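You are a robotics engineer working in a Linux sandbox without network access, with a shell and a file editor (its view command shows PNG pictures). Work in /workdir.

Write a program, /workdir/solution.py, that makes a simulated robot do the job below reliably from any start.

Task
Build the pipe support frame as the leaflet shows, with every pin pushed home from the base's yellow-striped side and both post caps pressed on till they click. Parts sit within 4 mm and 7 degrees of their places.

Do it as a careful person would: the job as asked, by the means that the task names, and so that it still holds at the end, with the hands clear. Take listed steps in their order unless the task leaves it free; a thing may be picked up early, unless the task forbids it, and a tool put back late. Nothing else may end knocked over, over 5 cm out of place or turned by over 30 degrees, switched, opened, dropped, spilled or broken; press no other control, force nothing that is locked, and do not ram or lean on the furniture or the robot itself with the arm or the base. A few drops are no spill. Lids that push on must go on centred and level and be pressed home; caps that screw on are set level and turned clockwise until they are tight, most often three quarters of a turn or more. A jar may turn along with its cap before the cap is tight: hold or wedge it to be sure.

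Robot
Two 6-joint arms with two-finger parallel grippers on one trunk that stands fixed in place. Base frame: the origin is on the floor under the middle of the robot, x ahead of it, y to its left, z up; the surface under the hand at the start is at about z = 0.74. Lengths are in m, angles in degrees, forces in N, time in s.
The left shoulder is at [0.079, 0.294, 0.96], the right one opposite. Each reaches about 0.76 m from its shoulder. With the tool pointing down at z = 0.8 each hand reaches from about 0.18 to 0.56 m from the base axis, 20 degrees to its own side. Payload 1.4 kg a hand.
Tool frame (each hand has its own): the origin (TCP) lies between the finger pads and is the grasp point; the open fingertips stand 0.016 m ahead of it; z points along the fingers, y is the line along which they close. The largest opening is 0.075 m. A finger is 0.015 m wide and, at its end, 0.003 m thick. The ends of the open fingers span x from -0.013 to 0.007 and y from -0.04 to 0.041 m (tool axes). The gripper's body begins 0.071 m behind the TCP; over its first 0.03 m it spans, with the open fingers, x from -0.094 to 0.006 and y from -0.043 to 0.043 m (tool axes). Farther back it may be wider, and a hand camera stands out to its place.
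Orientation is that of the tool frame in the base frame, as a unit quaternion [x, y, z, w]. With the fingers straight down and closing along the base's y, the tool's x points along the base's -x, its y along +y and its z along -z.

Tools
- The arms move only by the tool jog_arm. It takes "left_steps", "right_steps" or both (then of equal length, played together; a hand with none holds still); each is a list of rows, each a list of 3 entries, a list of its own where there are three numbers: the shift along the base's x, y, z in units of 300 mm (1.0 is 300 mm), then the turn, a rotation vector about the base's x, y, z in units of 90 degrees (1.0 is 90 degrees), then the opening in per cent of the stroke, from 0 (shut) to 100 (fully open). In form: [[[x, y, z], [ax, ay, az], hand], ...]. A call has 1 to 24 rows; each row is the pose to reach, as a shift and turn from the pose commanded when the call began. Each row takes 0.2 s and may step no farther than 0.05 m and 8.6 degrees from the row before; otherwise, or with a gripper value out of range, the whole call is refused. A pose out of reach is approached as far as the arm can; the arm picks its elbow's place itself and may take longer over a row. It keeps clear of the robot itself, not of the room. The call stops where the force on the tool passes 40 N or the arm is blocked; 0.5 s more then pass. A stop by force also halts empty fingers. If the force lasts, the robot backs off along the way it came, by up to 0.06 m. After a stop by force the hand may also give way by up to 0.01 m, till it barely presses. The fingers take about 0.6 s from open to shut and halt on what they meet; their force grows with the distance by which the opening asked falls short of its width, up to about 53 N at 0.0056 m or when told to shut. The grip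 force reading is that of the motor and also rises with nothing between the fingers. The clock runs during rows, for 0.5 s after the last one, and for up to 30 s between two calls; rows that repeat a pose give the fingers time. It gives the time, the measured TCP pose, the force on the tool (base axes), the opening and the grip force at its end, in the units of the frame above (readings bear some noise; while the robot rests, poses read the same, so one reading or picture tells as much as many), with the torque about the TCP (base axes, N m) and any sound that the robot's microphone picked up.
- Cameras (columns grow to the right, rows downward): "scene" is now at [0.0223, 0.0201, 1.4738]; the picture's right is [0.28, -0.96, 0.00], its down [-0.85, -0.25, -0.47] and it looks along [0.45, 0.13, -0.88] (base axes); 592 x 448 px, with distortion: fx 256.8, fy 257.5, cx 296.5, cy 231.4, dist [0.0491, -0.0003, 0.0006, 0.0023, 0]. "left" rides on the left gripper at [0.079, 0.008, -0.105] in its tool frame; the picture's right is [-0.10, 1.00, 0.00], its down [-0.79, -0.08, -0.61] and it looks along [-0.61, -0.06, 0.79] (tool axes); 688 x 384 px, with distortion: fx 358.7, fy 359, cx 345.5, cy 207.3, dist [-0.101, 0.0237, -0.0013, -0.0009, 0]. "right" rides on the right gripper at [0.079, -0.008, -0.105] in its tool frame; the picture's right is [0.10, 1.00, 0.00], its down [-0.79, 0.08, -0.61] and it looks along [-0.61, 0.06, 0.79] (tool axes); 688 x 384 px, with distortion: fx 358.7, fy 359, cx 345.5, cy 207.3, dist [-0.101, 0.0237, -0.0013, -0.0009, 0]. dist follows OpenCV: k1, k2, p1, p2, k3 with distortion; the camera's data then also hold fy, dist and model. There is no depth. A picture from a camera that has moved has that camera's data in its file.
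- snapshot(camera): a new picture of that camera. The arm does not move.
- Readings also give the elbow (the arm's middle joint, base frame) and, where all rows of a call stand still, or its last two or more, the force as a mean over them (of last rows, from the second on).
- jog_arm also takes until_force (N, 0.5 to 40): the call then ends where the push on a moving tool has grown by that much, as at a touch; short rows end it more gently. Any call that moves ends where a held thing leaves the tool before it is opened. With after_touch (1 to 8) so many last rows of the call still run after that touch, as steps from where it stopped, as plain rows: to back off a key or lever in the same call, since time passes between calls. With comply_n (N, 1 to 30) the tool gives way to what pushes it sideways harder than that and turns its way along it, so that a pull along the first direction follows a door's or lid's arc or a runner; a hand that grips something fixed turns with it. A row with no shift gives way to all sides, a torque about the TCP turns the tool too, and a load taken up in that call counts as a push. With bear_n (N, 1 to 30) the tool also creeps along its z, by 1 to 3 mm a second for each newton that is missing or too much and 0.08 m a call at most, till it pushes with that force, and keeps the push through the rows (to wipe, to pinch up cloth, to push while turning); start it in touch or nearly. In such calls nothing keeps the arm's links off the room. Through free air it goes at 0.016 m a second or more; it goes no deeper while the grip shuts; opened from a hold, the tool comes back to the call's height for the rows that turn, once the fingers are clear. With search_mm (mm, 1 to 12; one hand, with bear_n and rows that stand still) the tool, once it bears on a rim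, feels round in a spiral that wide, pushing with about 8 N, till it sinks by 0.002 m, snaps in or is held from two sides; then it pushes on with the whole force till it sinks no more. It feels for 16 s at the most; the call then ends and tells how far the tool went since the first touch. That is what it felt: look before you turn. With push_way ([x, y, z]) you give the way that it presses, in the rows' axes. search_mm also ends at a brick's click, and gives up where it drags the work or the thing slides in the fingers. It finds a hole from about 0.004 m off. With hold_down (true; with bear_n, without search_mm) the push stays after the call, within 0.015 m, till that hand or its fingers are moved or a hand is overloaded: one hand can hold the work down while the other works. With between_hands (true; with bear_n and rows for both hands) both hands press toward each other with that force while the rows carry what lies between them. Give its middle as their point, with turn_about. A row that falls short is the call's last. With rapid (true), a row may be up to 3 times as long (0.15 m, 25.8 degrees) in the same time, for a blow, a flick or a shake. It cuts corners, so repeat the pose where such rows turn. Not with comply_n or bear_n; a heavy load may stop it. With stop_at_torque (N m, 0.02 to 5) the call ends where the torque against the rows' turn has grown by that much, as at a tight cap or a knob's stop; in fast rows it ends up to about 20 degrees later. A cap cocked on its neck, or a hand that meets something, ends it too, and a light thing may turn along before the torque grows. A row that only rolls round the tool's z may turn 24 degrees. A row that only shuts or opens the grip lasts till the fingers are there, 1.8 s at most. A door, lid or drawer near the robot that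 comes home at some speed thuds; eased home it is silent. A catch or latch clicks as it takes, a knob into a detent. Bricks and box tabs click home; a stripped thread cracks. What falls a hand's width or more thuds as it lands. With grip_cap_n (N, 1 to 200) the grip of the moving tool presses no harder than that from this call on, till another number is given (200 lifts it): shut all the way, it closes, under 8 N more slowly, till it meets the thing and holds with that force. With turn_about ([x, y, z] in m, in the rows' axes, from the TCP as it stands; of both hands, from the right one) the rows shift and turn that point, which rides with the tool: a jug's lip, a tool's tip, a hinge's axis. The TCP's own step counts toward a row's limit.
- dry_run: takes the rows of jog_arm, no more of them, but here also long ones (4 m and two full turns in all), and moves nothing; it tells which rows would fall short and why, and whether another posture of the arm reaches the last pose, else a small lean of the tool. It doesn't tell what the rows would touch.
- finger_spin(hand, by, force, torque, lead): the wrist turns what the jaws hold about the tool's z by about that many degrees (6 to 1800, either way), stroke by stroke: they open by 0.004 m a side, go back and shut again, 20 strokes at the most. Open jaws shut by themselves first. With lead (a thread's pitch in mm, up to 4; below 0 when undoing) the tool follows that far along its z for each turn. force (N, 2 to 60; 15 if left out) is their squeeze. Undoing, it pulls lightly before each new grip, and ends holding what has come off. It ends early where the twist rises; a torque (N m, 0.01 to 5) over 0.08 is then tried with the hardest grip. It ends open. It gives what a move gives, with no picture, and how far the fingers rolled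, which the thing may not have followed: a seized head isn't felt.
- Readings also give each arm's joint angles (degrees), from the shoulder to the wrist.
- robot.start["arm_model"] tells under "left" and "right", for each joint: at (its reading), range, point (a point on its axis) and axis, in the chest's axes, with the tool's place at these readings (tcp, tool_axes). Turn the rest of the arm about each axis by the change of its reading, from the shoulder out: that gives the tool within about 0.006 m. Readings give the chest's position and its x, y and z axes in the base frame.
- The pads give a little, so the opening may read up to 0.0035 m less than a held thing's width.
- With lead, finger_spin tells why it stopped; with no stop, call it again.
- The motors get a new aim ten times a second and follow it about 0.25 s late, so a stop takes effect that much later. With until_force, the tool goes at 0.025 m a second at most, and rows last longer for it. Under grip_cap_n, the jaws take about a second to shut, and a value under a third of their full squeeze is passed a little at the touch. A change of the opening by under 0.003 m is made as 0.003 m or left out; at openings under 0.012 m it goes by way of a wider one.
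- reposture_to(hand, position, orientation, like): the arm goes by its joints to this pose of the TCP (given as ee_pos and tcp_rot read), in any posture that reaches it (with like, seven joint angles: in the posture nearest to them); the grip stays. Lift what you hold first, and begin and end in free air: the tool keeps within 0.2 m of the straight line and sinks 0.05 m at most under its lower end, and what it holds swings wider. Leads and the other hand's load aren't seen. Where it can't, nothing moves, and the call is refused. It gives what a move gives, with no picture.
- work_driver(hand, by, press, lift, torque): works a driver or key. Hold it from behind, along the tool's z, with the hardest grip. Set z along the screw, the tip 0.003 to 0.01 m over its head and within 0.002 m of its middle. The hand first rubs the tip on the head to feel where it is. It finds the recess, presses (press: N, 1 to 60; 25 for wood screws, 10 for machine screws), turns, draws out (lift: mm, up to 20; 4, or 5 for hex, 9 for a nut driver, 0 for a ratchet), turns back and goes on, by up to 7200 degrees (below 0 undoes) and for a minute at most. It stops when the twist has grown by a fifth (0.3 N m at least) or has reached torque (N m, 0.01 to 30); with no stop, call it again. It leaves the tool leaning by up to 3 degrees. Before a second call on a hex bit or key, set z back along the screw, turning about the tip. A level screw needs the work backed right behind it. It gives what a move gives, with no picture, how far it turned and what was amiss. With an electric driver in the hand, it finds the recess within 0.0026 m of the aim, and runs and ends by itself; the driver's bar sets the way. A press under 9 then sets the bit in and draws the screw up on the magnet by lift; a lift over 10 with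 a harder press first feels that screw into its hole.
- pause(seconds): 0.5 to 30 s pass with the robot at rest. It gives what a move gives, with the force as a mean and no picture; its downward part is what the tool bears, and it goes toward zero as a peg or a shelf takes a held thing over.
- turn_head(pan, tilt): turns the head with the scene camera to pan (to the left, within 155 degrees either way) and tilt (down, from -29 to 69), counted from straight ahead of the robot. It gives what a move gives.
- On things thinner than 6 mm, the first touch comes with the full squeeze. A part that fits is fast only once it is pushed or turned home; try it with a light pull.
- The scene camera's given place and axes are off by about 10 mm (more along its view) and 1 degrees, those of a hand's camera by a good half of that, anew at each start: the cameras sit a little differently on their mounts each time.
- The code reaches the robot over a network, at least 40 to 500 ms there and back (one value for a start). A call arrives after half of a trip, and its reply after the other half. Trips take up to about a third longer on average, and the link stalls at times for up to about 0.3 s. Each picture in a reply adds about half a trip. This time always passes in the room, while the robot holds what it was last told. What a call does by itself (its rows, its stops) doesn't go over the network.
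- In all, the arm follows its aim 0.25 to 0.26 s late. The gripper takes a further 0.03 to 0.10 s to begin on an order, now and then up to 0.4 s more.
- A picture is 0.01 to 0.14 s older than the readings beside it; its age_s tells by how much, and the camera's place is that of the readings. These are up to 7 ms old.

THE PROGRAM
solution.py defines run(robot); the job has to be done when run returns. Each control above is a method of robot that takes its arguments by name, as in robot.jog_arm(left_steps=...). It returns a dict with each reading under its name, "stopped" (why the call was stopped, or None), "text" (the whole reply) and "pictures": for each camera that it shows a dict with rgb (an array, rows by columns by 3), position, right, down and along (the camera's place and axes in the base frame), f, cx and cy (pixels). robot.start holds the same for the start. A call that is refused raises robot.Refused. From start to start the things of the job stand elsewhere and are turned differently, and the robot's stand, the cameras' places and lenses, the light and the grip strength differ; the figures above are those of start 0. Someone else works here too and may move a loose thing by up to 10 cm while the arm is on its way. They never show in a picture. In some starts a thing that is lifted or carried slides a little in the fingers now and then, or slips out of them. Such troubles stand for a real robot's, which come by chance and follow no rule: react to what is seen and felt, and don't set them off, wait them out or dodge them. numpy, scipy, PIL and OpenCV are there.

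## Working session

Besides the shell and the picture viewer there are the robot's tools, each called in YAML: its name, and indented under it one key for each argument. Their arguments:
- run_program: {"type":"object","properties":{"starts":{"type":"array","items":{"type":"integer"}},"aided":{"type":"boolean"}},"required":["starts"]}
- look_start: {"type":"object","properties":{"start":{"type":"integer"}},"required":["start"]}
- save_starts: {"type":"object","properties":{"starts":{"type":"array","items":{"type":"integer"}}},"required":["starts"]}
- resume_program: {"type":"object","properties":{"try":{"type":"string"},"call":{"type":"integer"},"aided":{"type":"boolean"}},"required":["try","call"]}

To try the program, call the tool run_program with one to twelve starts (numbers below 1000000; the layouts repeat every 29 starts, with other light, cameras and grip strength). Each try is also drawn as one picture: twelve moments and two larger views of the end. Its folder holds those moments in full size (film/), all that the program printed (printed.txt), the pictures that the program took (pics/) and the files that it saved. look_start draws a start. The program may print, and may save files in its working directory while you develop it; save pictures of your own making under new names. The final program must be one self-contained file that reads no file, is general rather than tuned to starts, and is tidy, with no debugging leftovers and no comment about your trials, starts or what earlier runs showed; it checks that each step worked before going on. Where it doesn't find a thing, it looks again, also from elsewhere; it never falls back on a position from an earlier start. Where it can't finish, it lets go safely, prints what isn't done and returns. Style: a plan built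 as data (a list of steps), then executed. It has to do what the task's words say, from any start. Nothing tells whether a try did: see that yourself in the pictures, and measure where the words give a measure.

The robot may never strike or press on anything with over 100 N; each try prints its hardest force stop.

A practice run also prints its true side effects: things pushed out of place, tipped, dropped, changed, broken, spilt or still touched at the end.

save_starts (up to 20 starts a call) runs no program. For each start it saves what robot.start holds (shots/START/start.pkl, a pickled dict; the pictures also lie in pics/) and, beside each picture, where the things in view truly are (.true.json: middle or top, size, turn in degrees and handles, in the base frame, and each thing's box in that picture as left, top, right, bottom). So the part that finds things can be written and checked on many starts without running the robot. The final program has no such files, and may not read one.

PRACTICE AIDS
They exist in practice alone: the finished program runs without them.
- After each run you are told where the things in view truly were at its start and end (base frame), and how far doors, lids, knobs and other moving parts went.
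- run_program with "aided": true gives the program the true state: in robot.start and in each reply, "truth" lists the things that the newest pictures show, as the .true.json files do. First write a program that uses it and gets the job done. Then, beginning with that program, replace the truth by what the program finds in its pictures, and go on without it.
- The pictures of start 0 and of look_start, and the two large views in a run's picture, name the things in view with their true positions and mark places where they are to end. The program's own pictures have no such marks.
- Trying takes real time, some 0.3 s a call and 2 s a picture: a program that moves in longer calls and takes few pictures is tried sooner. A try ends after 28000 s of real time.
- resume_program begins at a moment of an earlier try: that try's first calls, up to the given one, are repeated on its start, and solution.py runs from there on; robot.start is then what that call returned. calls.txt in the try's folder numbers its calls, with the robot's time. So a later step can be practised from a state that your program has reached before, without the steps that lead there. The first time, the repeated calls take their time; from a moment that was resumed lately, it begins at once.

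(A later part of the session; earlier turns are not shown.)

```bash
cd /workdir; tools/n 049_start400 395 425 | cut -c1-190 | head -30; tools/n 049_start400 835 870 | cut -c1-190 | head -50; cat src/60_grips*; cat src/45_space* | head -60
```

```text
[396]   doubts_at_mouth -> [0.55]
[396] travel right [0.361, -0.005, 0.897]
[399] !! ['stopped in row 7 (left hand): the held thing left the tool; the commanded pose is now the measured one']
[400] PRINT fit the pin at 65 mm in the left post: stopped in row 7 (left hand): the held thing left the tool; the commanded pose is now the measured one
[400] travel left [0.16, 0.5, 1.0]
[402] travel right [0.16, -0.5, 1.0]
[406]   search 406 pin new FOUND c0 [0.352, 0.048, 0.756] y140 t20 n164 sup 0.87 sur 7 col 0.99 sh 0.75 ok | [0.372, 0.04, 0.756] y160 t20 n164 sup 0.55 sur 3 col 0.50 sh
[406] peer_at pin [0.351, 0.044, 0.763]
[406] travel right [0.34, -0.135, 0.86]
[411]   search 411 pin old FOUND c1 [0.352, 0.036, 0.759] y160 t6 n221 sup 0.68 sur 3 col 0.69 sh 0.95 ok | [0.356, 0.048, 0.756] y130 t20 n216 sup 0.63 sur 3 col 0.77 sh
[411] mount ======== pin at 65 mm in the left post
[411] take left pin cost 4.3 hold 28 [-34.    0.    7.5] lean 10 twin 0 cant 0 way 0
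[411] travel right [0.16, -0.5, 1.0]
[416] travel left [0.294, 0.23, 0.826]
[425]   pinch left 16.4
[841]   probe -> short -4.9 side [-0.1  0.6  0.9]
[841] travel left [0.16, 0.5, 1.0]
[846] travel right [0.402, 0.008, 0.981]
[851]   inspect -> pin at 135 mm in the left post [0.8 0.3 3. ]
[851] mount ======== pin at 135 mm in the right post
[851] drag_out pin
[851]   drag_out -> False [0.359, 0.057, 0.752]
[851] drag_out pin
[851]   drag_out -> False [0.359, 0.057, 0.752]
[851] PRINT fit the pin at 135 mm in the right post: no pin can be taken
[851] travel right [0.16, -0.5, 1.0]
[855] mount ======== pin at 135 mm in the right post
[855] drag_out pin
[855]   drag_out -> False [0.359, 0.057, 0.752]
[855] drag_out pin
[855]   drag_out -> False [0.359, 0.057, 0.752]
[855] PRINT fit the pin at 135 mm in the right post: no pin can be taken
[857] mount ======== pin at 135 mm in the right post
[857] drag_out pin
[857]   drag_out -> False [0.359, 0.057, 0.752]
[857] drag_out pin
[857]   drag_out -> False [0.359, 0.057, 0.752]
[857] PRINT fit the pin at 135 mm in the right post: no pin can be taken
[859] mount ======== pin at 135 mm in the right post
[859] drag_out pin
[859]   drag_out -> False [0.359, 0.057, 0.752]
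[859] drag_out pin
[859]   drag_out -> False [0.359, 0.057, 0.752]
[859] PRINT fit the pin at 135 mm in the right post: no pin can be taken
[861] mount ======== pin at 135 mm in the right post
[861] drag_out pin
[861]   drag_out -> False [0.359, 0.057, 0.752]
[861] drag_out pin
[861]   drag_out -> False [0.359, 0.057, 0.752]
[861] PRINT fit the pin at 135 mm in the right post: no pin can be taken
[863] mount ======== pin at 135 mm in the right post
[863] drag_out pin
[863]   drag_out -> False [0.359, 0.057, 0.752]
[863] drag_out pin
[863]   drag_out -> False [0.359, 0.057, 0.752]
[863] PRINT fit the pin at 135 mm in the right post: no pin can be taken
[865] mount ======== pin at 135 mm in the right post
[865] drag_out pin
[865]   drag_out -> False [0.359, 0.057, 0.752]
[865] drag_out pin
[865]   drag_out -> False [0.359, 0.057, 0.752]
[865] PRINT fit the pin at 135 mm in the right post: no pin can be taken
[867] mount ======== pin at 135 mm in the right post
[867] drag_out pin
[867]   drag_out -> False [0.359, 0.057, 0.752]


# ---------------------------------------------------------------- ways to hold the parts, and their places

PAD = np.array([-1, 0, 6]) * MM
FINGERTIP = np.array([1, 0, 16]) * MM
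FINGER_END = np.array([(-4, 0, 16), (7, 0, 16)]) * MM
JAWS = {"y": np.eye(4), "-y": spin(EZ, 180), "x": spin(EZ, 90), "z": spin(EX, 90), "-z": spin(EX, -90)}


class Grips:
    """The ways to hold or push a kind of part: the tool's poses in its axes, its widths there (mm) and their costs.

    Each way comes from a spot (point in mm, axis along which the jaws close, width, cost) and a lean
    about that axis. The twins are the turns that leave the part looking the same.
    """

    def __init__(self, spots, leans, best_lean, twins, contact=PAD):
        ways = [(pose(np.array(point) * MM) @ JAWS[axis] @ tool_turn(0, lean) @ pose(-contact), width,
                 cost + min(((abs(lean) - best_lean) / 50) ** 2, 2))
                for point, axis, width, cost in spots for lean in leans]
        self.holds, self.widths, self.costs = map(np.array, zip(*ways))
        self.twins, self.every = np.array(twins), np.ones(len(ways), bool)


def turns_about(axis, count):
    return [spin(axis, 360 * i / count) for i in range(count)]


# How far (degrees) the jaws may be off level, and turned off a part's faces, as they close on a part
# that is to be built in, carried aside, or only dragged.
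LEVEL = np.array([(0, 0)])
CANTS = np.array([(0, 0), (-9, 0), (9, 0)])
AWKWARD = np.array([sign * np.array(off) for off in ((17, 0), (25, 0), (0, 12), (0, 24)) for sign in (-1, 1)])
ALL_ROUND = range(-170, 181, 10)
GRIPS = {
    "post": Grips([((0, 0, z), "y", 30, cost) for z, cost in ((168, 0), (148, 0), (117, 0.2), (85, 0.5))],
                  ALL_ROUND, 20, turns_about(EZ, 4)),
    "bar": Grips([*(((side * x, 0, 18), "y", 30, (x / 35) ** 2) for side in (-1, 1) for x in (15, 30, 40, 50, 58)),
                  *(((x, 11, 15), "-z", 30, 8 + (x / 35) ** 2) for x in (-35, 0, 35))],
                 (-40, -32, *range(-24, 25, 4), 32, 40), 0,
                 [turn @ flip for turn in turns_about(EZ, 2) for flip in (np.eye(4), shift(z=0.03) @ spin(EX, 180))]),
    "pin": Grips([((-33, 0, 5), "y", 18, 0), ((-36, 0, 5), "y", 18, 0.5), ((-34, 0, 7.5), "y", 18, 1),
                  ((-30, 0, 7.5), "-y", 18, 1)],
                 (-30, -20, -10, 0, 10, *range(20, 51, 5)), 35, turns_about(EX, 36)),
    "cradle": Grips([((0, 0, 20), "y", 39, 0), ((0, 0, 27), "x", 44, 0.3),
                     ((12, 0, 5), "y", 39, 3), ((-12, 0, 20), "y", 39, 3), ((0, 0, 14), "x", 44, 3),
                     ((0, 15, 5), "x", 44, 4), ((0, -15, 5), "x", 44, 4),
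                     *(((x, y, 15), axis, 30, 4) for x, y in ((17, 15), (-17, 15), (17, -15)) for axis in ("z", "-z"))],
                    ALL_ROUND, 10, turns_about(EZ, 2)),
    "cap": Grips([((0, 0, 18), "y", 36, 0), ((14, 0, 7), "y", 36, 3), ((9, 0, 24), "y", 36, 4),
                  ((0, 0, -3.5), "y", PLUG_WIDTH, 6),
                  *(((7, 0, CAP_HEIGHT / 2), axis, CAP_HEIGHT, 4) for axis in ("z", "-z"))],
                 ALL_ROUND, 10, turns_about(EZ, 4)),
}
PUSHES = {
    "post": Grips([((0, 0, POST_LENGTH), "y", 24, 0)], range(-20, 21, 10), 0, turns_about(EZ, 4), FINGERTIP),
    "bar": Grips([((x, 0, BAR_HEIGHT), "y", 12, abs(x) / 10) for x in (-30, -15, 15, 30)],
                 range(-30, 31, 10), 0, turns_about(EZ, 2), FINGERTIP),
    "pin": Grips([((-PIN_TIP - 2, 0, 0), "y", 0, 0)], range(30, 76, 5), 55, turns_about(EX, 36), FINGERTIP),
    "cradle": Grips([((0, 0, 22), "y", 0, 0)], range(-30, 31, 10), 0, turns_about(EZ, 4), FINGERTIP),
    "cap": Grips([((0, 0, CAP_HEIGHT), "y", 0, 0)], range(-20, 21, 5), 0, turns_about(EZ, 24), FINGERTIP),
}
# How each kind can lie on the table; the first is the one from which it is built in.
RESTS = {
    "post": [np.eye(4), shift(-0.095, 0, 0.015) @ spin(EY, 90)],
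    "bar": [np.eye(4), shift(0, 0.015, 0.02) @ spin(EX, 90)],
    "pin": [shift(z=0.0069) @ spin(EY, 5.6)],
    "cradle": [np.eye(4), shift(z=0.03) @ spin(EX, 180), shift(0, 0.015, 0.0195) @ spin(EX, 90),
               shift(0.015, 0, 0.022) @ spin(EY, -90)],
    "cap": [np.eye(4), shift(z=0.023) @ spin(EX, 180), shift(0.012, 0, 0.018) @ spin(EY, -90)],
}


@dataclass(eq=False)
class Slot:
    """A part's place in the base's axes. It slides in by `travel` (m) along `way`, led by the parts in `led_by`."""
    name: str
    kind: str
    place: np.ndarray
    way: np.ndarray
    travel: float
    led_by: tuple = ()
    part: Thing = None


def post_slot(side):
    return Slot(f"{SIDES[side]} post", "post", shift(side * POST_X * MM, 0, PLATE * MM), -EZ, (SOCKET_TOP - PLATE) * MM)


def pin_slot(post, hole):
    in_socket = PLATE + hole < SOCKET_TOP
    face = SOCKET_HALF if in_socket else POST_HALF
    place = post.place @ shift(0, (-face - PIN_SHOULDER) * MM, hole * MM) @ spin(EZ, 90)
    return Slot(f"pin at {hole} mm in the {post.name}", "pin", place, EY, (PIN_TIP - PIN_SHOULDER) * MM,
                () if in_socket else (post,))


def bar_slot(name, posts, hole):
    place = shift(z=(PLATE + hole + HOLE) * MM)
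    return Slot(f"{name} crossbar", "bar", place, -EZ, (POST_LENGTH - hole - HOLE) * MM, posts)


def cradle_slot(bar):
    place = bar.place @ shift(z=(BAR_HEIGHT - CRADLE_LEGS) * MM)
    return Slot(f"cradle on the {bar.name}", "cradle", place, -EZ, CRADLE_LEGS * MM, (bar,))


def cap_slot(post):
    place = post.place @ shift(z=(POST_LENGTH - CAP_PLUG) * MM)
    return Slot(f"cap on the {post.name}", "cap", place, -EZ, CAP_PLUG * MM, (post,))


SIDES = {-1: "left", 1: "right"}


def leaflet_slots():
    """The places in the order in which the leaflet fills them."""
    posts = tuple(post_slot(side) for side in SIDES)
    lower, upper = (bar_slot(name, posts, hole) for name, hole in zip(("lower", "upper"), RINGED_HOLES))
    return [*posts,
            *(pin_slot(post, POST_HOLES[0]) for post in posts),
            *(pin_slot(post, RINGED_HOLES[0]) for post in posts),
            lower,
            cradle_slot(lower),
            *(pin_slot(post, RINGED_HOLES[1]) for post in posts),
            upper,
            cradle_slot(upper),
            *(cap_slot(post) for post in posts)]


HOVER = 0.012
PLAY = 14


def by_width(grips, chosen, rate):
    """Costs for the chosen ways to hold, rated in groups of one width; inf for the others."""
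    costs = None
    for width in np.unique(grips.widths[chosen]):
        group = np.flatnonzero(chosen & (grips.widths == width))
        found = rate(grips.holds[group], width)
        costs = np.full((len(chosen), *found.shape[1:]), np.inf) if costs is None else costs
        costs[group] = found
    return costs


def pick_sweeps(place, holds, twins, cants):
    """Tool poses up from a part at place, by hold, twin, cant, way out and distance. Steep jaws grip less deep."""
    tools = place @ twins @ holds[:, None]
    axes = unit(np.cross(tools[..., :3, 1], EZ))
    turns = (axes[:, :, None] * cants[:, :1] + EZ * cants[:, 1:]) * DEG
    turns = Rotation.from_rotvec(turns.reshape(-1, 3)).as_matrix()
    canted = np.repeat(tools[:, :, None], len(cants), axis=2) @ pose(PAD)
    canted[..., :3, :3] = turns.reshape(*canted.shape[:3], 3, 3) @ canted[..., :3, :3]
    backs = shifts(-PAD - 0.5 * MM * np.maximum(np.abs(cants[:, :1]) - CANTS.max(), 0) * EZ)
    return ways_out((canted @ backs).reshape(-1, 4, 4), 0.05).reshape(*tools.shape[:2], len(cants), 3, 4, 4, 4)


def pick_costs(arm, grips, place, obstacles, chosen, cants, least):
    """What it costs to take a part from place, by hold, twin, cant and way in."""
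    def rate(holds, width):
        sweeps = pick_sweeps(place, holds, grips.twins, cants)
        cost = np.full(sweeps.shape[:4], np.inf)
        jaws = sweeps[:, :, 0, 0, 0, 2, :3]
        live = (np.abs(jaws[..., 1]) < (0.3 if len(grips.twins) > 4 else 0.72)) & (jaws[..., 2] < 0.1)
        if live.any():
            rated = arm.rate(sweeps[live].reshape(-1, 4, 4, 4), obstacles, width + PLAY, least)
            cost[live] = rated.reshape(-1, *cost.shape[2:])
        return cost + (8 * jaws[..., 1, None, None]) ** 2 + ((cants / (9, 15)) ** 2).sum(axis=1, keepdims=True)

    return by_width(grips, chosen, rate)


def put_sweeps(goals, way, travel, holds):
    """Tool poses from a part's goals back out of its place, by hold, goal and distance."""
    backs = shifts(-way * np.r_[np.linspace(0, travel, 2 + int(travel / 0.03)), travel + HOVER][:, None])
    return backs @ (goals @ holds[:, None])[:, :, None]


def put_costs(arm, grips, goals, way, travel, obstacles, chosen, least=LEEWAY):
    """What it costs to bring a part to each of some goals, by hold and goal."""
    def rate(holds, width):
        sweeps = put_sweeps(goals, way, travel, holds)
        return arm.rate(sweeps.reshape(-1, *sweeps.shape[2:]), obstacles, width + 8, least).reshape(sweeps.shape[:2])

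    return by_width(grips, chosen, rate)


# ---------------------------------------------------------------- keeping clear

FAR = 0.05


class Obstacles:
    """Boxes, given as pairs of a pose and the limits of some boxes in its axes."""

    def __init__(self, bodies):
        bodies = [(np.eye(4), np.zeros((0, 3, 2))), *bodies]
        self.into = np.concatenate([inverse(place @ shifts(bulk.mean(axis=2))) for place, bulk in bodies])[:, :3]
        self.halves = np.concatenate([np.diff(bulk)[..., 0] / 2 for _, bulk in bodies])

    @staticmethod
    def _depth(local, halves):
        over = np.abs(local) - halves
        return np.sqrt((np.maximum(over, 0) ** 2).sum(axis=-2)) + np.minimum(over.max(axis=-2), 0)

    def room(self, clouds):
        """The least distance (FAR at most) for each posture of some clouds: (frames, points, radius)."""
        least = np.full(len(clouds[0][0]), FAR)
        for frames, points, radius in clouds:
            middle = (points.min(axis=0) + points.max(axis=0)) / 2
            reach = np.linalg.norm(points - middle, axis=1).max() + radius + FAR
            near = self._depth(self.into @ (frames @ np.r_[middle, 1]).T, self.halves[..., None]) < reach
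            points = np.vstack([points.T, np.ones(len(points))]).astype(np.float32)
            boxes, postures = np.nonzero(near)
            for first in range(0, len(boxes), 500):
                b, p = boxes[first:first + 500], postures[first:first + 500]
                local = (self.into[b] @ frames[p]).astype(np.float32) @ points
                depth = self._depth(local, self.halves[b, :, None].astype(np.float32))
                np.minimum.at(least, p, depth.min(axis=1) - radius)
        return least


def joint_line(a, b, pitch):
    """Postures from a to b, both included, between which no part of the arm moves much over pitch."""
    return np.linspace(a, b, 2 + int(np.linalg.norm((b - a) * LEVERS) / pitch))


def way_out(posture, room, rng):
    """A trail of postures that leads from a tight place to where there is more room(postures)."""
    trail, best = [posture], room(posture[None])[0]
    for step in np.geomspace(0.004, 0.02, 12):
        if best > 0.03:
            break
        near = trail[-1] + step * unit(rng.normal(size=(40, 6))) / LEVERS
        rooms = np.where(joint_slack(near) > 1, room(near), -1)
        if rooms.max() > best:
            trail, best = trail + [near[rooms.argmax()]], rooms.max()
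    return np.array(trail)


def find_route(start, goal, hints, spare, rng):
    """Corners of a short path in joint angles along which spare(postures) stays positive, or None.

    Where a leg turns out to be barred, all legs that pass close by that spot become dearer.
    """
```

```bash
cd /workdir; cat src/25_parts*; cat src/27_robot* | sed -n 1,117p
```

```text
# ---------------------------------------------------------------- the parts (mm)

POST_X = 100
PLATE = 12
SOCKET_HALF, SOCKET_TOP = 19.5, 57
POST_HALF, POST_LENGTH = 15, 190
POST_HOLES = (30, 65, 100, 135, 170)
RINGED_HOLES = (65, 135)
HOLE = 4.5
PIN_HEAD, PIN_SHOULDER, PIN_TIP = -18, -8, 42
BAR_HEIGHT = 30
CRADLE_LEGS = 12
CAP_PLUG, CAP_HEIGHT, PLUG_WIDTH = 9, 23, 25
RACK_SEATS = [shift(0, y * MM, 0.023) for y in (-52, 0, 52)]
LEAFLET_LENGTH, LEAFLET_LEAN = 297, 20


def square(x, half, low, high):
    return (x - half, x + half), (-half, half), (low, high)


def base_shape():
    """Origin under the plate's middle, x along it, the striped side towards -y."""
    s = Shape(4, ((-140, 140), (-55, 55), (0, PLATE)),
              *[square(x, SOCKET_HALF, PLATE, SOCKET_TOP) for x in (-POST_X, POST_X)])
    s.solids.append(box((-140, 140), (-55, 55), (2, PLATE)))
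    s.frame((0, 0), (140, 55), PLATE, 1, radius=0.5)
    s.line((-140, 55, 2), (140, 55, 2), -EZ, EY, 0.5, BLUER)
    for way in (-1, 1):
        s.line((-131, -55.5, 7 + 3.5 * way), (131, -55.5, 7 + 3.5 * way), -EY, way * EZ, 0, YELLOWER, s.DECAL)
        s.line((131 * way, -55.5, 3.5), (131 * way, -55.5, 10.5), -EY, way * EX, 0, YELLOWER, s.DECAL)
    for x in (-POST_X, POST_X):
        s.line((1.4 * x, -55, 2), (1.4 * x, 55, 2), -EZ, np.sign(x) * EX, 0.5, BLUER)
        s.tube((x, 0), SOCKET_HALF, 16, PLATE, 54)
        s.tube((x, 0), SOCKET_HALF, SOCKET_HALF - 1, 54, SOCKET_TOP)
        s.frame((x, 0), SOCKET_HALF, SOCKET_TOP, 1)
        s.frame((x, 0), SOCKET_HALF, PLATE, 1)
        s.frame((x, 0), 16, 54.3, 1, -1)
        s.uprights((x, 0), SOCKET_HALF, PLATE, SOCKET_TOP)
        for side in (-1, 1):
            s.circle((x, side * SOCKET_HALF, PLATE + POST_HOLES[0]), side * EY, HOLE)
    return s


def drilled(s):
    """Gives a shape the holes and rings of a post."""
    for way, z in itertools.product((EX, -EX, EY, -EY), POST_HOLES):
        s.circle(way * POST_HALF + z * EZ, way, HOLE)
        if z in RINGED_HOLES:
            s.circle(way * POST_HALF + z * EZ, way, 8.35, REDDER)
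    return s


def post_shape():
    """Origin under the foot."""
    s = Shape(3.5, square(0, POST_HALF, 0, POST_LENGTH))
    s.tube((0, 0), POST_HALF, 12.5, 3, POST_LENGTH)
    s.uprights((0, 0), POST_HALF, 6, POST_LENGTH, radius=1.5)
    s.frame((0, 0), POST_HALF, POST_LENGTH, 1)
    s.frame((0, 0), 12.5, POST_LENGTH, 1, -1)
    s.frame((0, 0), POST_HALF, 6, 1, cue=DARKER, kind=s.DECAL)
    return drilled(s)


def bar_shape():
    """Origin under the middle, x along the bar."""
    s = Shape(3.5, ((-80, 80), (-15, 15), (0, BAR_HEIGHT)), *[square(x, 20, 0, BAR_HEIGHT) for x in (-POST_X, POST_X)])
    s.solids.append(box((-80, 80), (-15, 15), (0, BAR_HEIGHT)))
    for x in (-POST_X, POST_X):
        s.tube((x, 0), 20, 16.2, 0, BAR_HEIGHT)
        s.frame((x, 0), 20, BAR_HEIGHT, 1)
        s.frame((x, 0), 16.2, BAR_HEIGHT, 1, -1)
        s.frame((x, 0), 20, 0, -1)
        s.uprights((x, 0), 20, 0, BAR_HEIGHT)
    for side in (-1, 1):
        s.line((-80, side * 15, BAR_HEIGHT), (80, side * 15, BAR_HEIGHT), EZ, side * EY, 3)
        s.line((-80, side * 15, 0), (80, side * 15, 0), -EZ, side * EY, 3)
    for x in (-50, 0, 50):
        s.circle((x, 0, BAR_HEIGHT), EZ, HOLE, DARKER)
        for side in (-1, 1):
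            s.circle((x, side * 15, BAR_HEIGHT / 2), side * EY, HOLE)
    return s


def pin_shape():
    """Origin in the middle of its length, x towards the tip."""
    s = Shape(1.5, ((-PIN_TIP, PIN_HEAD), (-8, 8), (-8, 8)), ((PIN_HEAD, PIN_TIP), (-4, 4), (-4, 4)))
    turns = np.arange(12) * np.pi / 6
    for low, high, r in ((-40, -20, 8.8), (-20, PIN_SHOULDER, 4.8), (PIN_SHOULDER, 36, 3.3)):
        s.solids.append(Solid([np.array([x, r * np.cos(t), r * np.sin(t)]) * MM for x in (low, high) for t in turns]))
    s.barrel((-40, 0, 0), (-20, 0, 0), 9, REDDER)
    s.barrel((PIN_HEAD, 0, 0), (PIN_SHOULDER, 0, 0), 4.8)
    s.barrel((PIN_SHOULDER, 0, 0), (36, 0, 0), 3.5)
    s.barrel((38, 0, 0), (40, 0, 0), 2.7)
    s.circle((-PIN_TIP, 0, 0), -EX, 7.4, REDDER, s.SHARP, (0, 50))
    s.circle((-40, 0, 0), -EX, 9, REDDER, s.SHARP, (50, 90))
    s.circle((-20, 0, 0), EX, 9, ANY, s.SHARP, (50, 90))
    s.circle((PIN_HEAD, 0, 0), EX, 7.4, REDDER, s.SHARP, (0, 50))
    s.circle((PIN_TIP, 0, 0), EX, 1.8, ANY, s.SHARP, (0, 74))
    return s


def cradle_shape():
    """Origin under the middle, x along the bar that it straddles."""
    s = Shape(2, ((-22, 22), (-19.5, 19.5), (0, 30)))
    for a in (-1, 1):
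        profile = ((0, CRADLE_LEGS), (22, CRADLE_LEGS), (22, 30), (16, 30), (0, 18.5))
        s.solids += [Solid([np.array([a * x, y, z]) * MM for y in (-19.5, 19.5) for x, z in profile]),
                     box((-22, 22), (a * 16.4, a * 19.5), (0, CRADLE_LEGS))]
        slope = unit([-a * 11.5, 0, 16])
        s.line((a * 22, -19.5, 30), (a * 22, 19.5, 30), EZ, a * EX, 0, BLUER)
        s.line((a * 16, -19.5, 30), (a * 16, 19.5, 30), EZ, slope, 0, BLUER)
        s.line((a * 22, -16, CRADLE_LEGS), (a * 22, 16, CRADLE_LEGS), -EZ, a * EX, 0, BLUER)
        s.line((-22, a * 19.5, 0), (22, a * 19.5, 0), -EZ, a * EY, 0, BLUER)
        for b in (-1, 1):
            s.line((0, b * 19.5, 18.5), (a * 16, b * 19.5, 30), slope, b * EY, 0, BLUER)
            s.line((a * 16, b * 19.5, 30), (a * 22, b * 19.5, 30), EZ, b * EY, 0, BLUER)
    s.uprights((0, 0), np.array([22, 19.5]), 0, 30, 0, BLUER)
    return s


def cap_shape():
    """Origin under the plug."""
    s = Shape(2, square(0, 18, CAP_PLUG, CAP_HEIGHT), square(0, PLUG_WIDTH / 2, 0, CAP_PLUG))
    s.solids += [box(*square(0, 17.6, CAP_PLUG + 0.4, CAP_HEIGHT - 0.4)), box(*square(0, 12, 0.5, CAP_PLUG))]
    s.frame((0, 0), 18, CAP_HEIGHT, 1, radius=1.5)
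    s.frame((0, 0), 18, CAP_PLUG, -1, radius=1.5, cue=DARKER)
    s.uprights((0, 0), 18, CAP_PLUG, CAP_HEIGHT, 1.5, DARKER)
    s.frame((0, 0), PLUG_WIDTH / 2, 0, -1, radius=2, cue=DARKER)
    s.uprights((0, 0), PLUG_WIDTH / 2, 1, CAP_PLUG, 0, DARKER)
    return s


def rack_shape(seats=()):
    """Origin on the table under the middle pin, x towards the pins' tips."""
    blocks = ((-47.5, 47.5), (-83, 83), (0, 5)), ((-36, -22), (-70, 70), (5, 14)), ((10, 22), (-70, 70), (5, 24))
    s = Shape(4, *blocks)
    s.solids += [box(*limits) for limits in blocks[:2]]
    s.frame((0, 0), (47.5, 83), 5, 1)
    for x, y in itertools.product((-41.5, 41.5), (-76, 76)):
        s.circle((x, y, 5.5), EZ, 4, BLUER)
    for seat in seats:
        s.include(pin_shape(), seat[:3, 3])
    return s


def holder_shape():
    """Origin under the middle."""
    s = Shape(3, square(0, 34, 0, 5), square(0, 21, 5, 36))
    s.solids.append(box(*square(0, 34, 0, 5)))
    s.tube((0, 0), 21, 18, 5, 36)
    s.frame((0, 0), 34, 5, 1)
    s.frame((0, 0), 21, 36, 1)
    s.frame((0, 0), 18, 36, 1, -1)
    for x, y in itertools.product((-28, 28), repeat=2):
        s.circle((x, y, 5.5), EZ, 4, BLUER)
    return s


def leaflet_shape():
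    """Origin in the middle of the sheet's lower edge, z up the sheet, its back towards x."""
    sheet = (0, 4), (-210, 210), (0, LEAFLET_LENGTH)
    s = Shape(6, sheet, ((4, 120), (-200, 200), (40, 200)))
    s.solids.append(box(*sheet))
    corners = [(0, -210, 0), (0, -210, LEAFLET_LENGTH), (0, 210, LEAFLET_LENGTH), (0, 210, 0)]
    for a, b, out in zip(corners, corners[1:] + corners[:1], (-EY, EZ, EY, -EZ)):
        s.line(a, b, -EX, out, kind=s.DECAL)
    return s


SHAPES = {"base": base_shape(), "post": post_shape(), "bar": bar_shape(), "pin": pin_shape(),
          "cradle": cradle_shape(), "cap": cap_shape(), "rack": rack_shape(), "holder": holder_shape(),
          "leaflet": leaflet_shape()}
FULL_RACK = rack_shape(RACK_SEATS)
DRILLING = drilled(Shape(3.5))


# ---------------------------------------------------------------- the robot's build (mm)

TABLE = 0.74
STROKE = 75
DOWN = spin(EY, 180)
REST = np.array([0, 0, 90, 0, 90, 0])
JOINT_LOW = np.array([-120, -60, 22, -88, 15, -118])
JOINT_HIGH = np.array([120, 118, 175, 88, 165, 118])
STRETCHED = 36
LEVERS = np.array([0.45, 0.45, 0.38, 0.28, 0.2, 0.14]) * DEG
STIFFNESS = np.array([4.7, 6, 6, 0.3, 0.3, 0.3])
FREE_LAG = np.array([0.5, 0.8, 1, 2.2, 2.2, 1.2])
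MOUNTS = {"left": pose(np.array([79.25, 7.56, -105.39]) * MM, np.array([-28.46, -31.33, 91.77]) * DEG),
          "right": pose(np.array([79.25, -7.71, -103.74]) * MM, np.array([-30.57, -27.7, 81.12]) * DEG)}
FINGER_PROFILE = ((7, 16), (-3, 16), (-55, -30), (-94, -38), (-94, -56), (7, -56))
GRIPPER_BODY = (-94, 7), (-44, 44), (-88, -55)
# Limbs as (joint that carries it, end, end, radius), with the arm at rest and its shoulder on y = 0.
LIMBS = ((1, (80, 0, 1000), (80, 0, 1224), 50), (2, (80, 0, 1224), (140, 0, 1284), 50),
         (2, (140, 0, 1284), (325, 0, 1284), 42), (3, (325, 0, 1290), (399, 0, 1345), 38),
         (4, (395, 0, 1284), (420, 0, 1284), 36), (5, (420, 0, 1284), (462, 0, 1284), 30),
         (5, (452, 0, 1250), (452, 0, 1175), 11), (5, (460, -6, 1161), (460, 6, 1161), 16),
         (5, (441, -8, 1154), (441, 8, 1154), 17))
UPPER_ARM = np.array([((32, 128), (-38, 38), (930, 1224))]) * MM
# The robot's stand, its camera pole, the table top and the room's bounds, in m.
ROOM = np.array([((-0.3, 0.162), (-0.44, 0.44), (0.78, 0.86)), ((-0.07, 0.01), (-0.04, 0.04), (0.86, 1.6)),
                 ((-0.07, 0.08), (-0.09, 0.09), (1.38, 1.6)), ((-1, 2), (-2, 2), (0, TABLE)),
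                 ((0.9, 2), (-2, 2), (0, 2)), ((-1, 2), (0.9, 2), (0, 2)), ((-1, 2), (-2, -0.85), (0, 2))])
SHOULDERS = np.array([((-0.02, 0.108), (y - 0.06, y + 0.06), (0.86, 0.96)) for y in (-0.3, 0.3)])
STAND = box(*ROOM[0] / MM)


def tool_turn(yaw, pitch):
    """The tool pointing down, then pitched forward and turned about the vertical."""
    return spin(EZ, yaw) @ spin(EY, -pitch) @ DOWN


def rest_frames(side):
    """The six joints' frames (z along the axis) and the tool's, with the arm at rest; side is 1 for the left."""
    points = (60, 960), (80, 960), (80, 1224), (325, 1284), (399, 1284), (399, 1284), (565.3, 1240)
    turns = (EX, 90 + 90 * side), *[(EX, -90)] * 3, (EX, 90 - 90 * side), (EY, -90 * side), (EY, 90)
    return np.array([shift(x * MM, 0.3 * side, z * MM) @ spin(*turn) for (x, z), turn in zip(points, turns)])


def chain(links, joints):
    """The frames of the six joints and of the tool, for each row of joint angles."""
    angles = (np.atleast_2d(joints) - REST) * DEG
    turns = np.tile(np.eye(4), (len(angles), 6, 1, 1))
    turns[..., 0, 0] = turns[..., 1, 1] = np.cos(angles)
    turns[..., 1, 0], turns[..., 0, 1] = np.sin(angles), -np.sin(angles)
    frames = [np.eye(4)]
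    for j in range(6):
        frames.append(frames[-1] @ links[j] @ turns[:, j])
    return np.stack(frames[1:] + [frames[-1] @ links[6]], axis=1)


def joints_for(side, tools):
    """Joint angles of the flawless arm for each tool pose; out of reach, the arm is stretched."""
    x, z = tools[:, :3, 0], tools[:, :3, 2]
    wrist = tools[:, :3, 3] - 0.1663 * z - 0.044 * x - [0.06, 0.3 * side, 0.96]
    out = unit(wrist * [1, 1, 0])
    pitch = np.arctan2(-z[:, 2], (z * out).sum(1))
    sideways = np.arcsin(np.clip((z * np.cross(EZ, out)).sum(1), -1, 1))
    r, v = (wrist * out).sum(1) - 0.02 - 0.074 * np.cos(pitch), wrist[:, 2] + 0.074 * np.sin(pitch)
    upper, fore = 0.264, np.hypot(0.245, 0.06)
    bend = np.arccos(np.clip((r * r + v * v - upper ** 2 - fore ** 2) / (2 * upper * fore), -1, 1))
    shoulder = np.arctan2(r, v) - np.arctan2(fore * np.sin(bend), upper + fore * np.cos(bend))
    elbow = bend + np.arctan2(0.06, 0.245)
    level = -np.sin(pitch)[:, None] * out - np.cos(pitch)[:, None] * EZ
    roll = np.arctan2((x * np.cross(z, level)).sum(1), (x * level).sum(1))
    return np.column_stack([-side * np.arctan2(out[:, 1], out[:, 0]), shoulder, elbow,
                            pitch - shoulder - elbow + np.pi / 2, np.pi / 2 + side * sideways, -side * roll]) / DEG


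def joint_slack(joints):
    return np.minimum(joints - JOINT_LOW, JOINT_HIGH - joints).min(axis=-1)


def finger_thickness(z):
    return np.interp(z, (-56, -46, -14, 16), (27, 22, 8, 3))


def hand_skin(opening):
    """Points all over the fingers and the gripper's body, in tool axes."""
    rim = np.vstack([beads(a, b, 8 if max(a[1], b[1]) > 0 else 14)[1:]
                     for a, b in zip(FINGER_PROFILE, FINGER_PROFILE[1:] + FINGER_PROFILE[:1])])
    x, z = np.vstack([rim, [(-5, 0), (-10, -15), (-25, -18), (-10, -35), (-30, -35)]]).T
    fingers = [np.column_stack([x, side * (opening / 2 + depth * finger_thickness(z)), z])
               for side in (-1, 1) for depth in (0, 1)]
    return np.vstack(fingers + [box_edges(GRIPPER_BODY, 18), [(x, 0, -55) for x in range(-80, 0, 16)]]) * MM


@lru_cache(maxsize=None)
def hand_shape(opening):
    """The fingers as their own camera sees them, in tool axes."""
    s = Shape(2.5, ((-24, 7), (-opening / 2 - 8, opening / 2 + 8), (-3, 16)),
              ((-60, 7), (-opening / 2 - 16, opening / 2 + 16), (-30, -3)),
              ((-94, 7), (-opening / 2 - 27, opening / 2 + 27), (-56, -30)), GRIPPER_BODY)
    for side in (-1, 1):
        tip_out, tip_in, back, slope, knee, root = (
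            np.array([x, side * (y + opening / 2), z]) for x, y, z in
            ((6.04, 2.9, 14.15), (6.04, 0.12, 14.15), (-5.8, -0.36, 12.63), (-40.19, 1.43, -25), (6.79, 7.37, -14),
             (6.62, 21.04, -46)))
        for a, b, out in ((tip_out, knee, side * EY), (knee, root, side * EY), (back, slope, -side * EY),
                          (tip_in, back, -side * EY), (tip_in, tip_out, (0.8, 0, 0.6))):
            s.line(a, b, (0.6, 0, -0.8), out, cue=DARKER, kind=s.DECAL)
    return s


@lru_cache(maxsize=None)
def hand_solids(opening):
    tip = ((7, 16), (-4, 16), (7, -14), (-37, -14))
    wedge = ((7, -14), (-37, -14), (-56, -30), (7, -56), (-56, -56))
    heel = ((-50, -29), (-94, -37), (-94, -56), (-50, -56))
    return [Solid([np.array([x, side * (opening / 2 + y), z]) * MM for x, z in piece for y in (0, finger_thickness(z))])
            for side in (-1, 1) for piece in (tip, wedge, heel)] + [box(*GRIPPER_BODY)]
```

```bash
cd /workdir; cat src/65_survey*
```

```text
# ---------------------------------------------------------------- knowing where everything is

COUNTS = {"rack": 2, "post": 2, "leaflet": 1, "base": 1, "bar": 2, "holder": 2, "cradle": 2, "cap": 2, "pin": 6}
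ORDER = "rack", "pin", "leaflet", "base", "bar", "post", "holder", "cradle", "cap", "pin"
LANDMARKS = "base", "rack", "bar"
HEAD_VIEWS = (0, 58), (12, 62), (-12, 55)
GRID = 4 * MM
CLOSE = 0.48
JOB_MARGIN = 0.23
LEAST_PATCH, WIDEST_CUT = 0.01, 0.14


@dataclass
class Lie:
    """Some ways in which a kind of thing may lie."""
    rests: list
    yaws: range
    support: float      # the share of its edges that has to show
    stride: int = 1     # how coarsely to look
    tip: float = 0.05   # how far it may tip, in degrees
    two_ways: bool = False
    keys: tuple = (0,)  # the marks of which one has to show
    tries: int = 6      # how many places are fitted
    edges: int = 40     # how many points of its edges have to be in view

    def turns(self):
        return [spin(EZ, yaw) @ rest for rest in self.rests for yaw in self.yaws]

    def doubt(self, mm):
        return spread((mm, mm, 0.3 + self.tip), (self.tip, self.tip, self.yaws.step))


@dataclass
class Find:
    worth: float
    lie: Lie
    place: np.ndarray
    found: Fit
    sure: bool


def leaning_post(degrees):
    height = POST_LENGTH / 2 * abs(np.sin(degrees * DEG)) + POST_HALF * np.cos(degrees * DEG)
    return shift(z=height * MM) @ spin(EY, 90 - degrees) @ shift(z=-POST_LENGTH / 2 * MM)


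def leaning_pin(degrees):
    return shift(z=(PIN_TIP * abs(np.sin(degrees * DEG)) + (2 if degrees > 0 else 8)) * MM) @ spin(EY, degrees)


def heaped(rests, yaw_step, support, edges, stride=1):
    """The ways to lie wholly or partly on something low, such as the base's plate, as a part may after a fall."""
    return [Lie([shift(z=PLATE * MM) @ rest], range(0, 360, yaw_step), support, stride, tip=8, tries=10, edges=edges)
            for rest in rests]


LIES = {
    "rack": [Lie([np.eye(4)], range(-3, 4, 3), 0.4)],
    "post": [Lie(RESTS["post"][:1], range(0, 90, 13), 0.5, keys=(0, 1, 2)),
             Lie([leaning_post(degrees) for degrees in (0, -15, 15, -30, 30, 45)], range(0, 360, 8), 0.58,
                 tip=8, two_ways=True)],
    "leaflet": [Lie([spin(EY, LEAFLET_LEAN)], range(-24, 25, 3), 0.5, stride=2, tip=0.5)],
    "base": [Lie([np.eye(4)], range(0, 360, 5), 0.55, stride=2, two_ways=True)],
    "bar": [Lie(RESTS["bar"][:1], range(0, 180, 4), 0.62), Lie(RESTS["bar"][1:], range(0, 180, 4), 0.66)],
    "holder": [Lie([np.eye(4)], range(-3, 4, 3), 0.4)],
    "cradle": [Lie(RESTS["cradle"][:1], range(0, 180, 15), 0.55),
               *(Lie([rest], range(0, 360, 15), 0.6, tries=18) for rest in RESTS["cradle"][1:])],
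    "cap": [Lie(RESTS["cap"][:1], range(0, 90, 15), 0.65), Lie(RESTS["cap"][1:2], range(0, 90, 15), 0.65),
            Lie(RESTS["cap"][2:], range(0, 360, 15), 0.75, tip=5)],
    "pin": [Lie([RESTS["pin"][0], *map(leaning_pin, (-15, -30, 20))], range(0, 360, 10), 0.55, tip=6)],
}
HEAPED = {"bar": heaped([spin(EY, 6) @ rest for rest in RESTS["bar"]], 6, 0.66, 250, stride=2),
          "cradle": heaped(RESTS["cradle"], 15, 0.68, 90),
          "cap": heaped(RESTS["cap"], 15, 0.85, 90),
          "pin": heaped([RESTS["pin"][0], leaning_pin(-15)], 10, 0.65, 90)}
IN_RACK = Lie([np.eye(4)], range(0, 1, 3), 0.5, tip=1)


class Surveyor:
    def __init__(self, bench):
        self.bench, self.belief = bench, bench.belief
        self.head_views, self.vacated, self.upset = itertools.cycle(HEAD_VIEWS), [], False
        self.casts = {picture.arm: colour_cast(picture) for picture in bench.lenses.values()}
        self.grid = np.array([[(x, y, TABLE) for y in np.arange(-0.8, 0.8, GRID)] for x in np.arange(0.12, 0.85, GRID)])

    def sight(self, picture):
        return Sighting(self.bench, picture, self.casts[picture.arm])

    def map_table(self, sighting):
        """Takes the table top to be the least rectangle round its wood, which the things on it may cut into patches."""
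        wood = sighting.read(None, Marks(WOOD, 1, [NOWHERE]), np.eye(4), self.grid.reshape(-1, 3))[0] > 0.3
        wood = cv2.morphologyEx(wood.reshape(self.grid.shape[:2]).astype(np.uint8), cv2.MORPH_OPEN, np.ones((5, 5)))
        patches = cv2.connectedComponents(wood)[1]
        wood &= np.bincount(patches.flat)[patches] > LEAST_PATCH / GRID ** 2
        if not wood.any():
            raise Setback("the table isn't to be seen")
        groups = wood * cv2.connectedComponents(cv2.dilate(wood, np.ones((int(WIDEST_CUT / GRID),) * 2)))[1]
        top = self.grid[groups == 1 + np.bincount(groups.flat)[1:].argmax(), :2]
        self.bench.table_edges = ConvexHull(cv2.boxPoints(cv2.minAreaRect(top.astype(np.float32)))).equations

    def fence_off(self):
        """Keeps the hands off the other job, which lies beyond the left rack."""
        end = max(self.bench.place(rack)[1, 3] for rack in self.bench.of_kind("rack")) + JOB_MARGIN
        self.bench.table_edges = np.vstack([self.bench.table_edges, (0, 1, 0.04 - end)])
        self.bench.keep_out = [(np.eye(4), np.array([((0, 1), (end, 1), (TABLE, TABLE + 0.06)),
                                                     ((0.35, 1), (end + 0.15, 1), (TABLE, TABLE + 0.3))]))]

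    def candidates(self, sighting, thing):
        """For each way in which the thing may lie, the likeliest first: that way, and places that its colours suit."""
        if thing.kind == "pin":
            seats = [self.bench.place(rack) @ seat for rack in self.bench.of_kind("rack") for seat in RACK_SEATS]
            yield IN_RACK, [seat for seat in seats if np.prod(sighting.rate(thing, seat)) > 0.1]
            if len(self.bench.of_kind("post")) < COUNTS["post"]:
                return
        kinds = "base", "bar", "holder", thing.kind, {"holder": "rack", "post": "pin"}.get(thing.kind)
        others = [other for other in self.bench.things if other is not thing and other.kind in kinds]
        obstacles = Obstacles([(shift(z=-2.5 * MM) @ place, bulk) for place, bulk in self.bench.bodies(others)])
        core = 0.85 * thing.shape.skin
        for lie in LIES[thing.kind] + (HEAPED.get(thing.kind, []) if self.upset and sighting.picture.arm else []):
            spots = self.grid[::lie.stride, ::lie.stride].reshape(-1, 3)
            places = sighting.likely_places(thing, lie, spots[self.bench.table_room(spots) > -0.03])
            apart = (place for place in places if obstacles.room([(place[None], core, 0)])[0] > -2 * MM)
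            as_before = [self.bench.place(thing)] if thing.lie is lie and thing.kind in GRIPS else []
            places = itertools.chain(as_before, itertools.islice(apart, lie.tries))
            turns = (np.eye(4), REVERSALS[thing.kind]) if lie.two_ways else (np.eye(4),)
            yield lie, (place @ turn for place in places for turn in turns)

    def appraise(self, sighting, thing, lie, place):
        """Fits a thing near a place that its colours suit; gives None if the picture doesn't bear it out."""
        bench, picture, camera = self.bench, sighting.picture, sighting.camera
        sight = place[:3, 3] - camera[:3, 3]
        cov = lie.doubt(3 * lie.stride) + block_diag(np.outer(sight, sight) / 80 ** 2, spread(0, (0.7, 0.7, 0))[3:, 3:])
        bench.screen_off(picture, camera, bench.screens(picture.arm, [thing]), place, thing.shape, 20)
        shape = FULL_RACK if thing.kind == "rack" else thing.shape
        found = fit(picture, shape, inverse(camera) @ place, in_axes(place, cov))
        score, share = sighting.rate(thing, camera @ found.place)
        close = bool(picture.arm) and np.linalg.norm(sight) < CLOSE
        needed = lie.support * (1 if picture.arm else 0 if lie is IN_RACK else 0.9)
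        if share > 0.4 and score > 0.3 and found.support >= needed and found.points > lie.edges:
            lead = sighting.lead(thing, camera @ found.place) if lie.two_ways else 0
            sure = close and share > 0.6 and (lead > 0.3 or not lie.two_ways)
            return Find(found.worth + 0.5 * score + 0.3 * share + 0.2 * min(lead, 0), lie, place, found, sure)

    def search(self, sighting, thing):
        """Puts a thing where a picture shows it best; gives whether it does show it."""
        best, known = None, thing in self.bench.things and thing.kind != "leaflet"
        for lie, places in self.candidates(sighting, thing):
            finds = [find for place in places if (find := self.appraise(sighting, thing, lie, place))
                     and (find.sure or not known or gap(place, self.bench.place(thing))[0] < 0.015)]
            find = max(finds, key=lambda find: find.worth, default=None)
            if find and (not best or find.worth > best.worth + (0.12 if find.sure else 0.25)):
                best = find
            if best and (best.worth > (1.55 if best.sure else 1.3) or lie is IN_RACK):
                break
        if best and (best.sure or not known):
            self.bench.put(thing, None, best.place, in_axes(best.place, best.lie.doubt(30)))
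            guess = self.bench.eye(sighting.picture).inverse() @ self.bench.guess(thing)
            self.belief.learn(guess, best.found, FIT_FLOOR if best.sure else spread(2, 1.5))
            thing.lie, thing.credit = best.lie, int(best.sure or thing.kind in ("rack", "leaflet"))
            sighting.redraw()
        return bool(best)

    def review(self, sighting, thing):
        """Checks a thing against a picture. One that isn't sure is found afresh from close by, or given up."""
        place = self.bench.place(thing)
        score, share = sighting.rate(thing, place)
        close = sighting.picture.arm and np.linalg.norm((sighting.camera - place)[:3, 3]) < CLOSE
        if share > 0.7 and score < 0.1 and (close or not sighting.picture.arm):
            thing.credit = min(thing.credit, 0) - 1
        if share > 0.7 and thing.credit < 1 and (close or thing.kind == "leaflet") and not self.search(sighting, thing):
            thing.credit -= 1
            if thing.credit < -2:
                self.vacated.append(place[:3, 3])
                self.bench.lose(thing)
                sighting.redraw()

    def scan(self, sighting, kinds=ORDER):
        """Checks the things of some kinds against a picture, and looks in it for those that are missing."""
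        for kind in kinds:
            for thing in self.bench.of_kind(kind):
                if thing.parent is None and (kind not in ("rack", "holder") or thing.credit < 1):
                    self.review(sighting, thing)
            while sum(thing.credit >= 0 for thing in self.bench.of_kind(kind)) < COUNTS[kind]:
                if not self.search(sighting, Thing(kind)):
                    break
            if sum(thing.credit > 0 for thing in self.bench.of_kind(kind)) >= COUNTS[kind]:
                for thing in self.bench.of_kind(kind):
                    if thing.credit < 1:
                        self.bench.lose(thing)
                        sighting.redraw()

    def unknown(self):
        """The layer over the table in which things may stand unseen, and distances to look from."""
        posts = self.bench.of_kind("post")
        tall = sum(post.credit > 0 or self.bench.place(post)[2, 2] > 0.9 for post in posts) < COUNTS["post"]
        layer = np.array([((0.17, 1), (-1, 1), (TABLE, TABLE + (POST_LENGTH * MM if tall else 0.04)))])
        return [(np.eye(4), layer)], np.array((0.36, 0.43) if tall else (0.27, 0.33))

    def overview(self):
        pan, tilt = next(self.head_views)
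        self.bench.robot.turn_head(pan=pan, tilt=tilt)
        return self.sight(self.bench.snap())

    def first_look(self):
        """Takes both hands up and aside, and finds what the scene camera can."""
        for arm in self.bench.arms:
            if not arm.parked:
                arm.glide(shift(z=max(0, 0.99 - arm.tool[2, 3])) @ arm.tool)
                arm.swing(arm.solve(arm.parking))
        sighting = self.overview()
        self.map_table(sighting)
        self.scan(sighting, ["rack"])
        if self.bench.of_kind("rack"):
            self.fence_off()
        self.scan(sighting)
        for kind in ("rack", "base", "leaflet"):
            if len(self.bench.of_kind(kind)) < COUNTS[kind]:
                raise Setback(f"a {kind} isn't to be seen")

    def calibrate(self):
        """Lets each hand's camera look at the bench from unlike postures, which shows the flaws of its arm."""
        bench = self.bench
        base = bench.of_kind("base")[0]
        for arm in bench.arms:
            bench.other(arm).park()
            rack = max(bench.of_kind("rack"), key=lambda thing: arm.side * bench.place(thing)[1, 3])
            visited, pictures, seen = [], [], 0
            for target in (base, base, rack, base, rack, base):
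                layer, distances = self.unknown()
                tools = bench.viewpoints(arm, bench.place(target)[:3, 3], distances + 0.04, layer)
                joints = arm.solve(tools)
                if visited:
                    novelty = np.linalg.norm(joints[:, None] - visited, axis=2).min(axis=1)
                else:
                    novelty = -np.linalg.norm(joints - arm.joints, axis=1)
                if len(tools):
                    arm.travel(tools[novelty.argmax()], layer)
                visited.append(arm.joints)
                pictures.append(bench.snap(arm))
                if bench.measure(pictures[-1], target):
                    seen += 1
                    for thing in bench.things:
                        if thing is not target and thing.kind in LANDMARKS:
                            bench.measure(pictures[-1], thing)
            bench.measure_hand(arm, pictures)
            if seen < 3:
                raise Setback(f"the {arm.name} hand's camera doesn't find the base")
        bench.caution = 1

    def peer_at(self, shape, place):
        """Scans a hand's picture from where as much as can be of a shape at place would show."""
        bench, point = self.bench, apply(place, shape.skin.mean(axis=0))
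        there = [thing for thing in bench.things if thing.shape is shape and gap(bench.place(thing), place)[0] < MM]
        views, (layer, distances) = [], self.unknown()
        for arm in bench.arms:
            picture, screens = bench.lenses[arm.name], bench.screens(arm, there)
            tools = bench.viewpoints(arm, point, distances, layer) if arm.side * point[1] > -0.1 else []
            for tool in tools:
                camera = tool @ self.belief.means[arm, "camera"]
                bench.screen_off(picture, camera, screens, place, shape)
                share = Outline(picture, shape, inverse(camera) @ place).share
                views.append((share - 0.3 * gap(tool, arm.tool)[0] + 0.15 * bench.rng.random(), arm, tool))
        if views:
            _, arm, tool = max(views, key=lambda view: view[0])
            bench.other(arm).park()
            arm.reopen(STROKE)
            arm.travel(tool, layer)
            picture = bench.snap(arm)
            for thing in bench.things:
                if thing.credit > 0 and thing.kind != "leaflet":
                    if bench.measure(picture, thing) is False and thing.loose:
                        thing.distrust()
            self.scan(self.sight(picture), [kind for kind in ORDER if kind != "leaflet"])

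    def look_closer(self):
        """Looks at each thing that isn't sure from close by, and then all over the table while a part is missing."""
        bench = self.bench
        sweep = self.grid[33::45, ::55].reshape(-1, 3)
        sweep = sorted(sweep[bench.table_room(sweep) > -0.03], key=lambda point: point[1])
        tries = Counter()
        for _ in range(40):
            unsure = [thing for thing in bench.things if thing.credit < 1 and tries[thing] < 4]
            if unsure:
                hand = min(bench.arms, key=lambda arm: arm.parked).tool
                thing = min(unsure, key=lambda thing: gap(bench.place(thing), hand)[0])
                tries[thing] += 1
                self.peer_at(thing.shape, bench.place(thing))
            elif sweep and any(len(bench.of_kind(kind)) < COUNTS[kind] for kind in (*GRIPS, "holder")):
                self.peer_at(SHAPES["cap"], pose((self.vacated or sweep).pop()))
            else:
                break
        self.vacated = []

    def look_round(self):
        """Takes stock anew after a setback, in which a part may have fallen."""
        self.upset = True
        self.scan(self.overview())
        self.look_closer()
```

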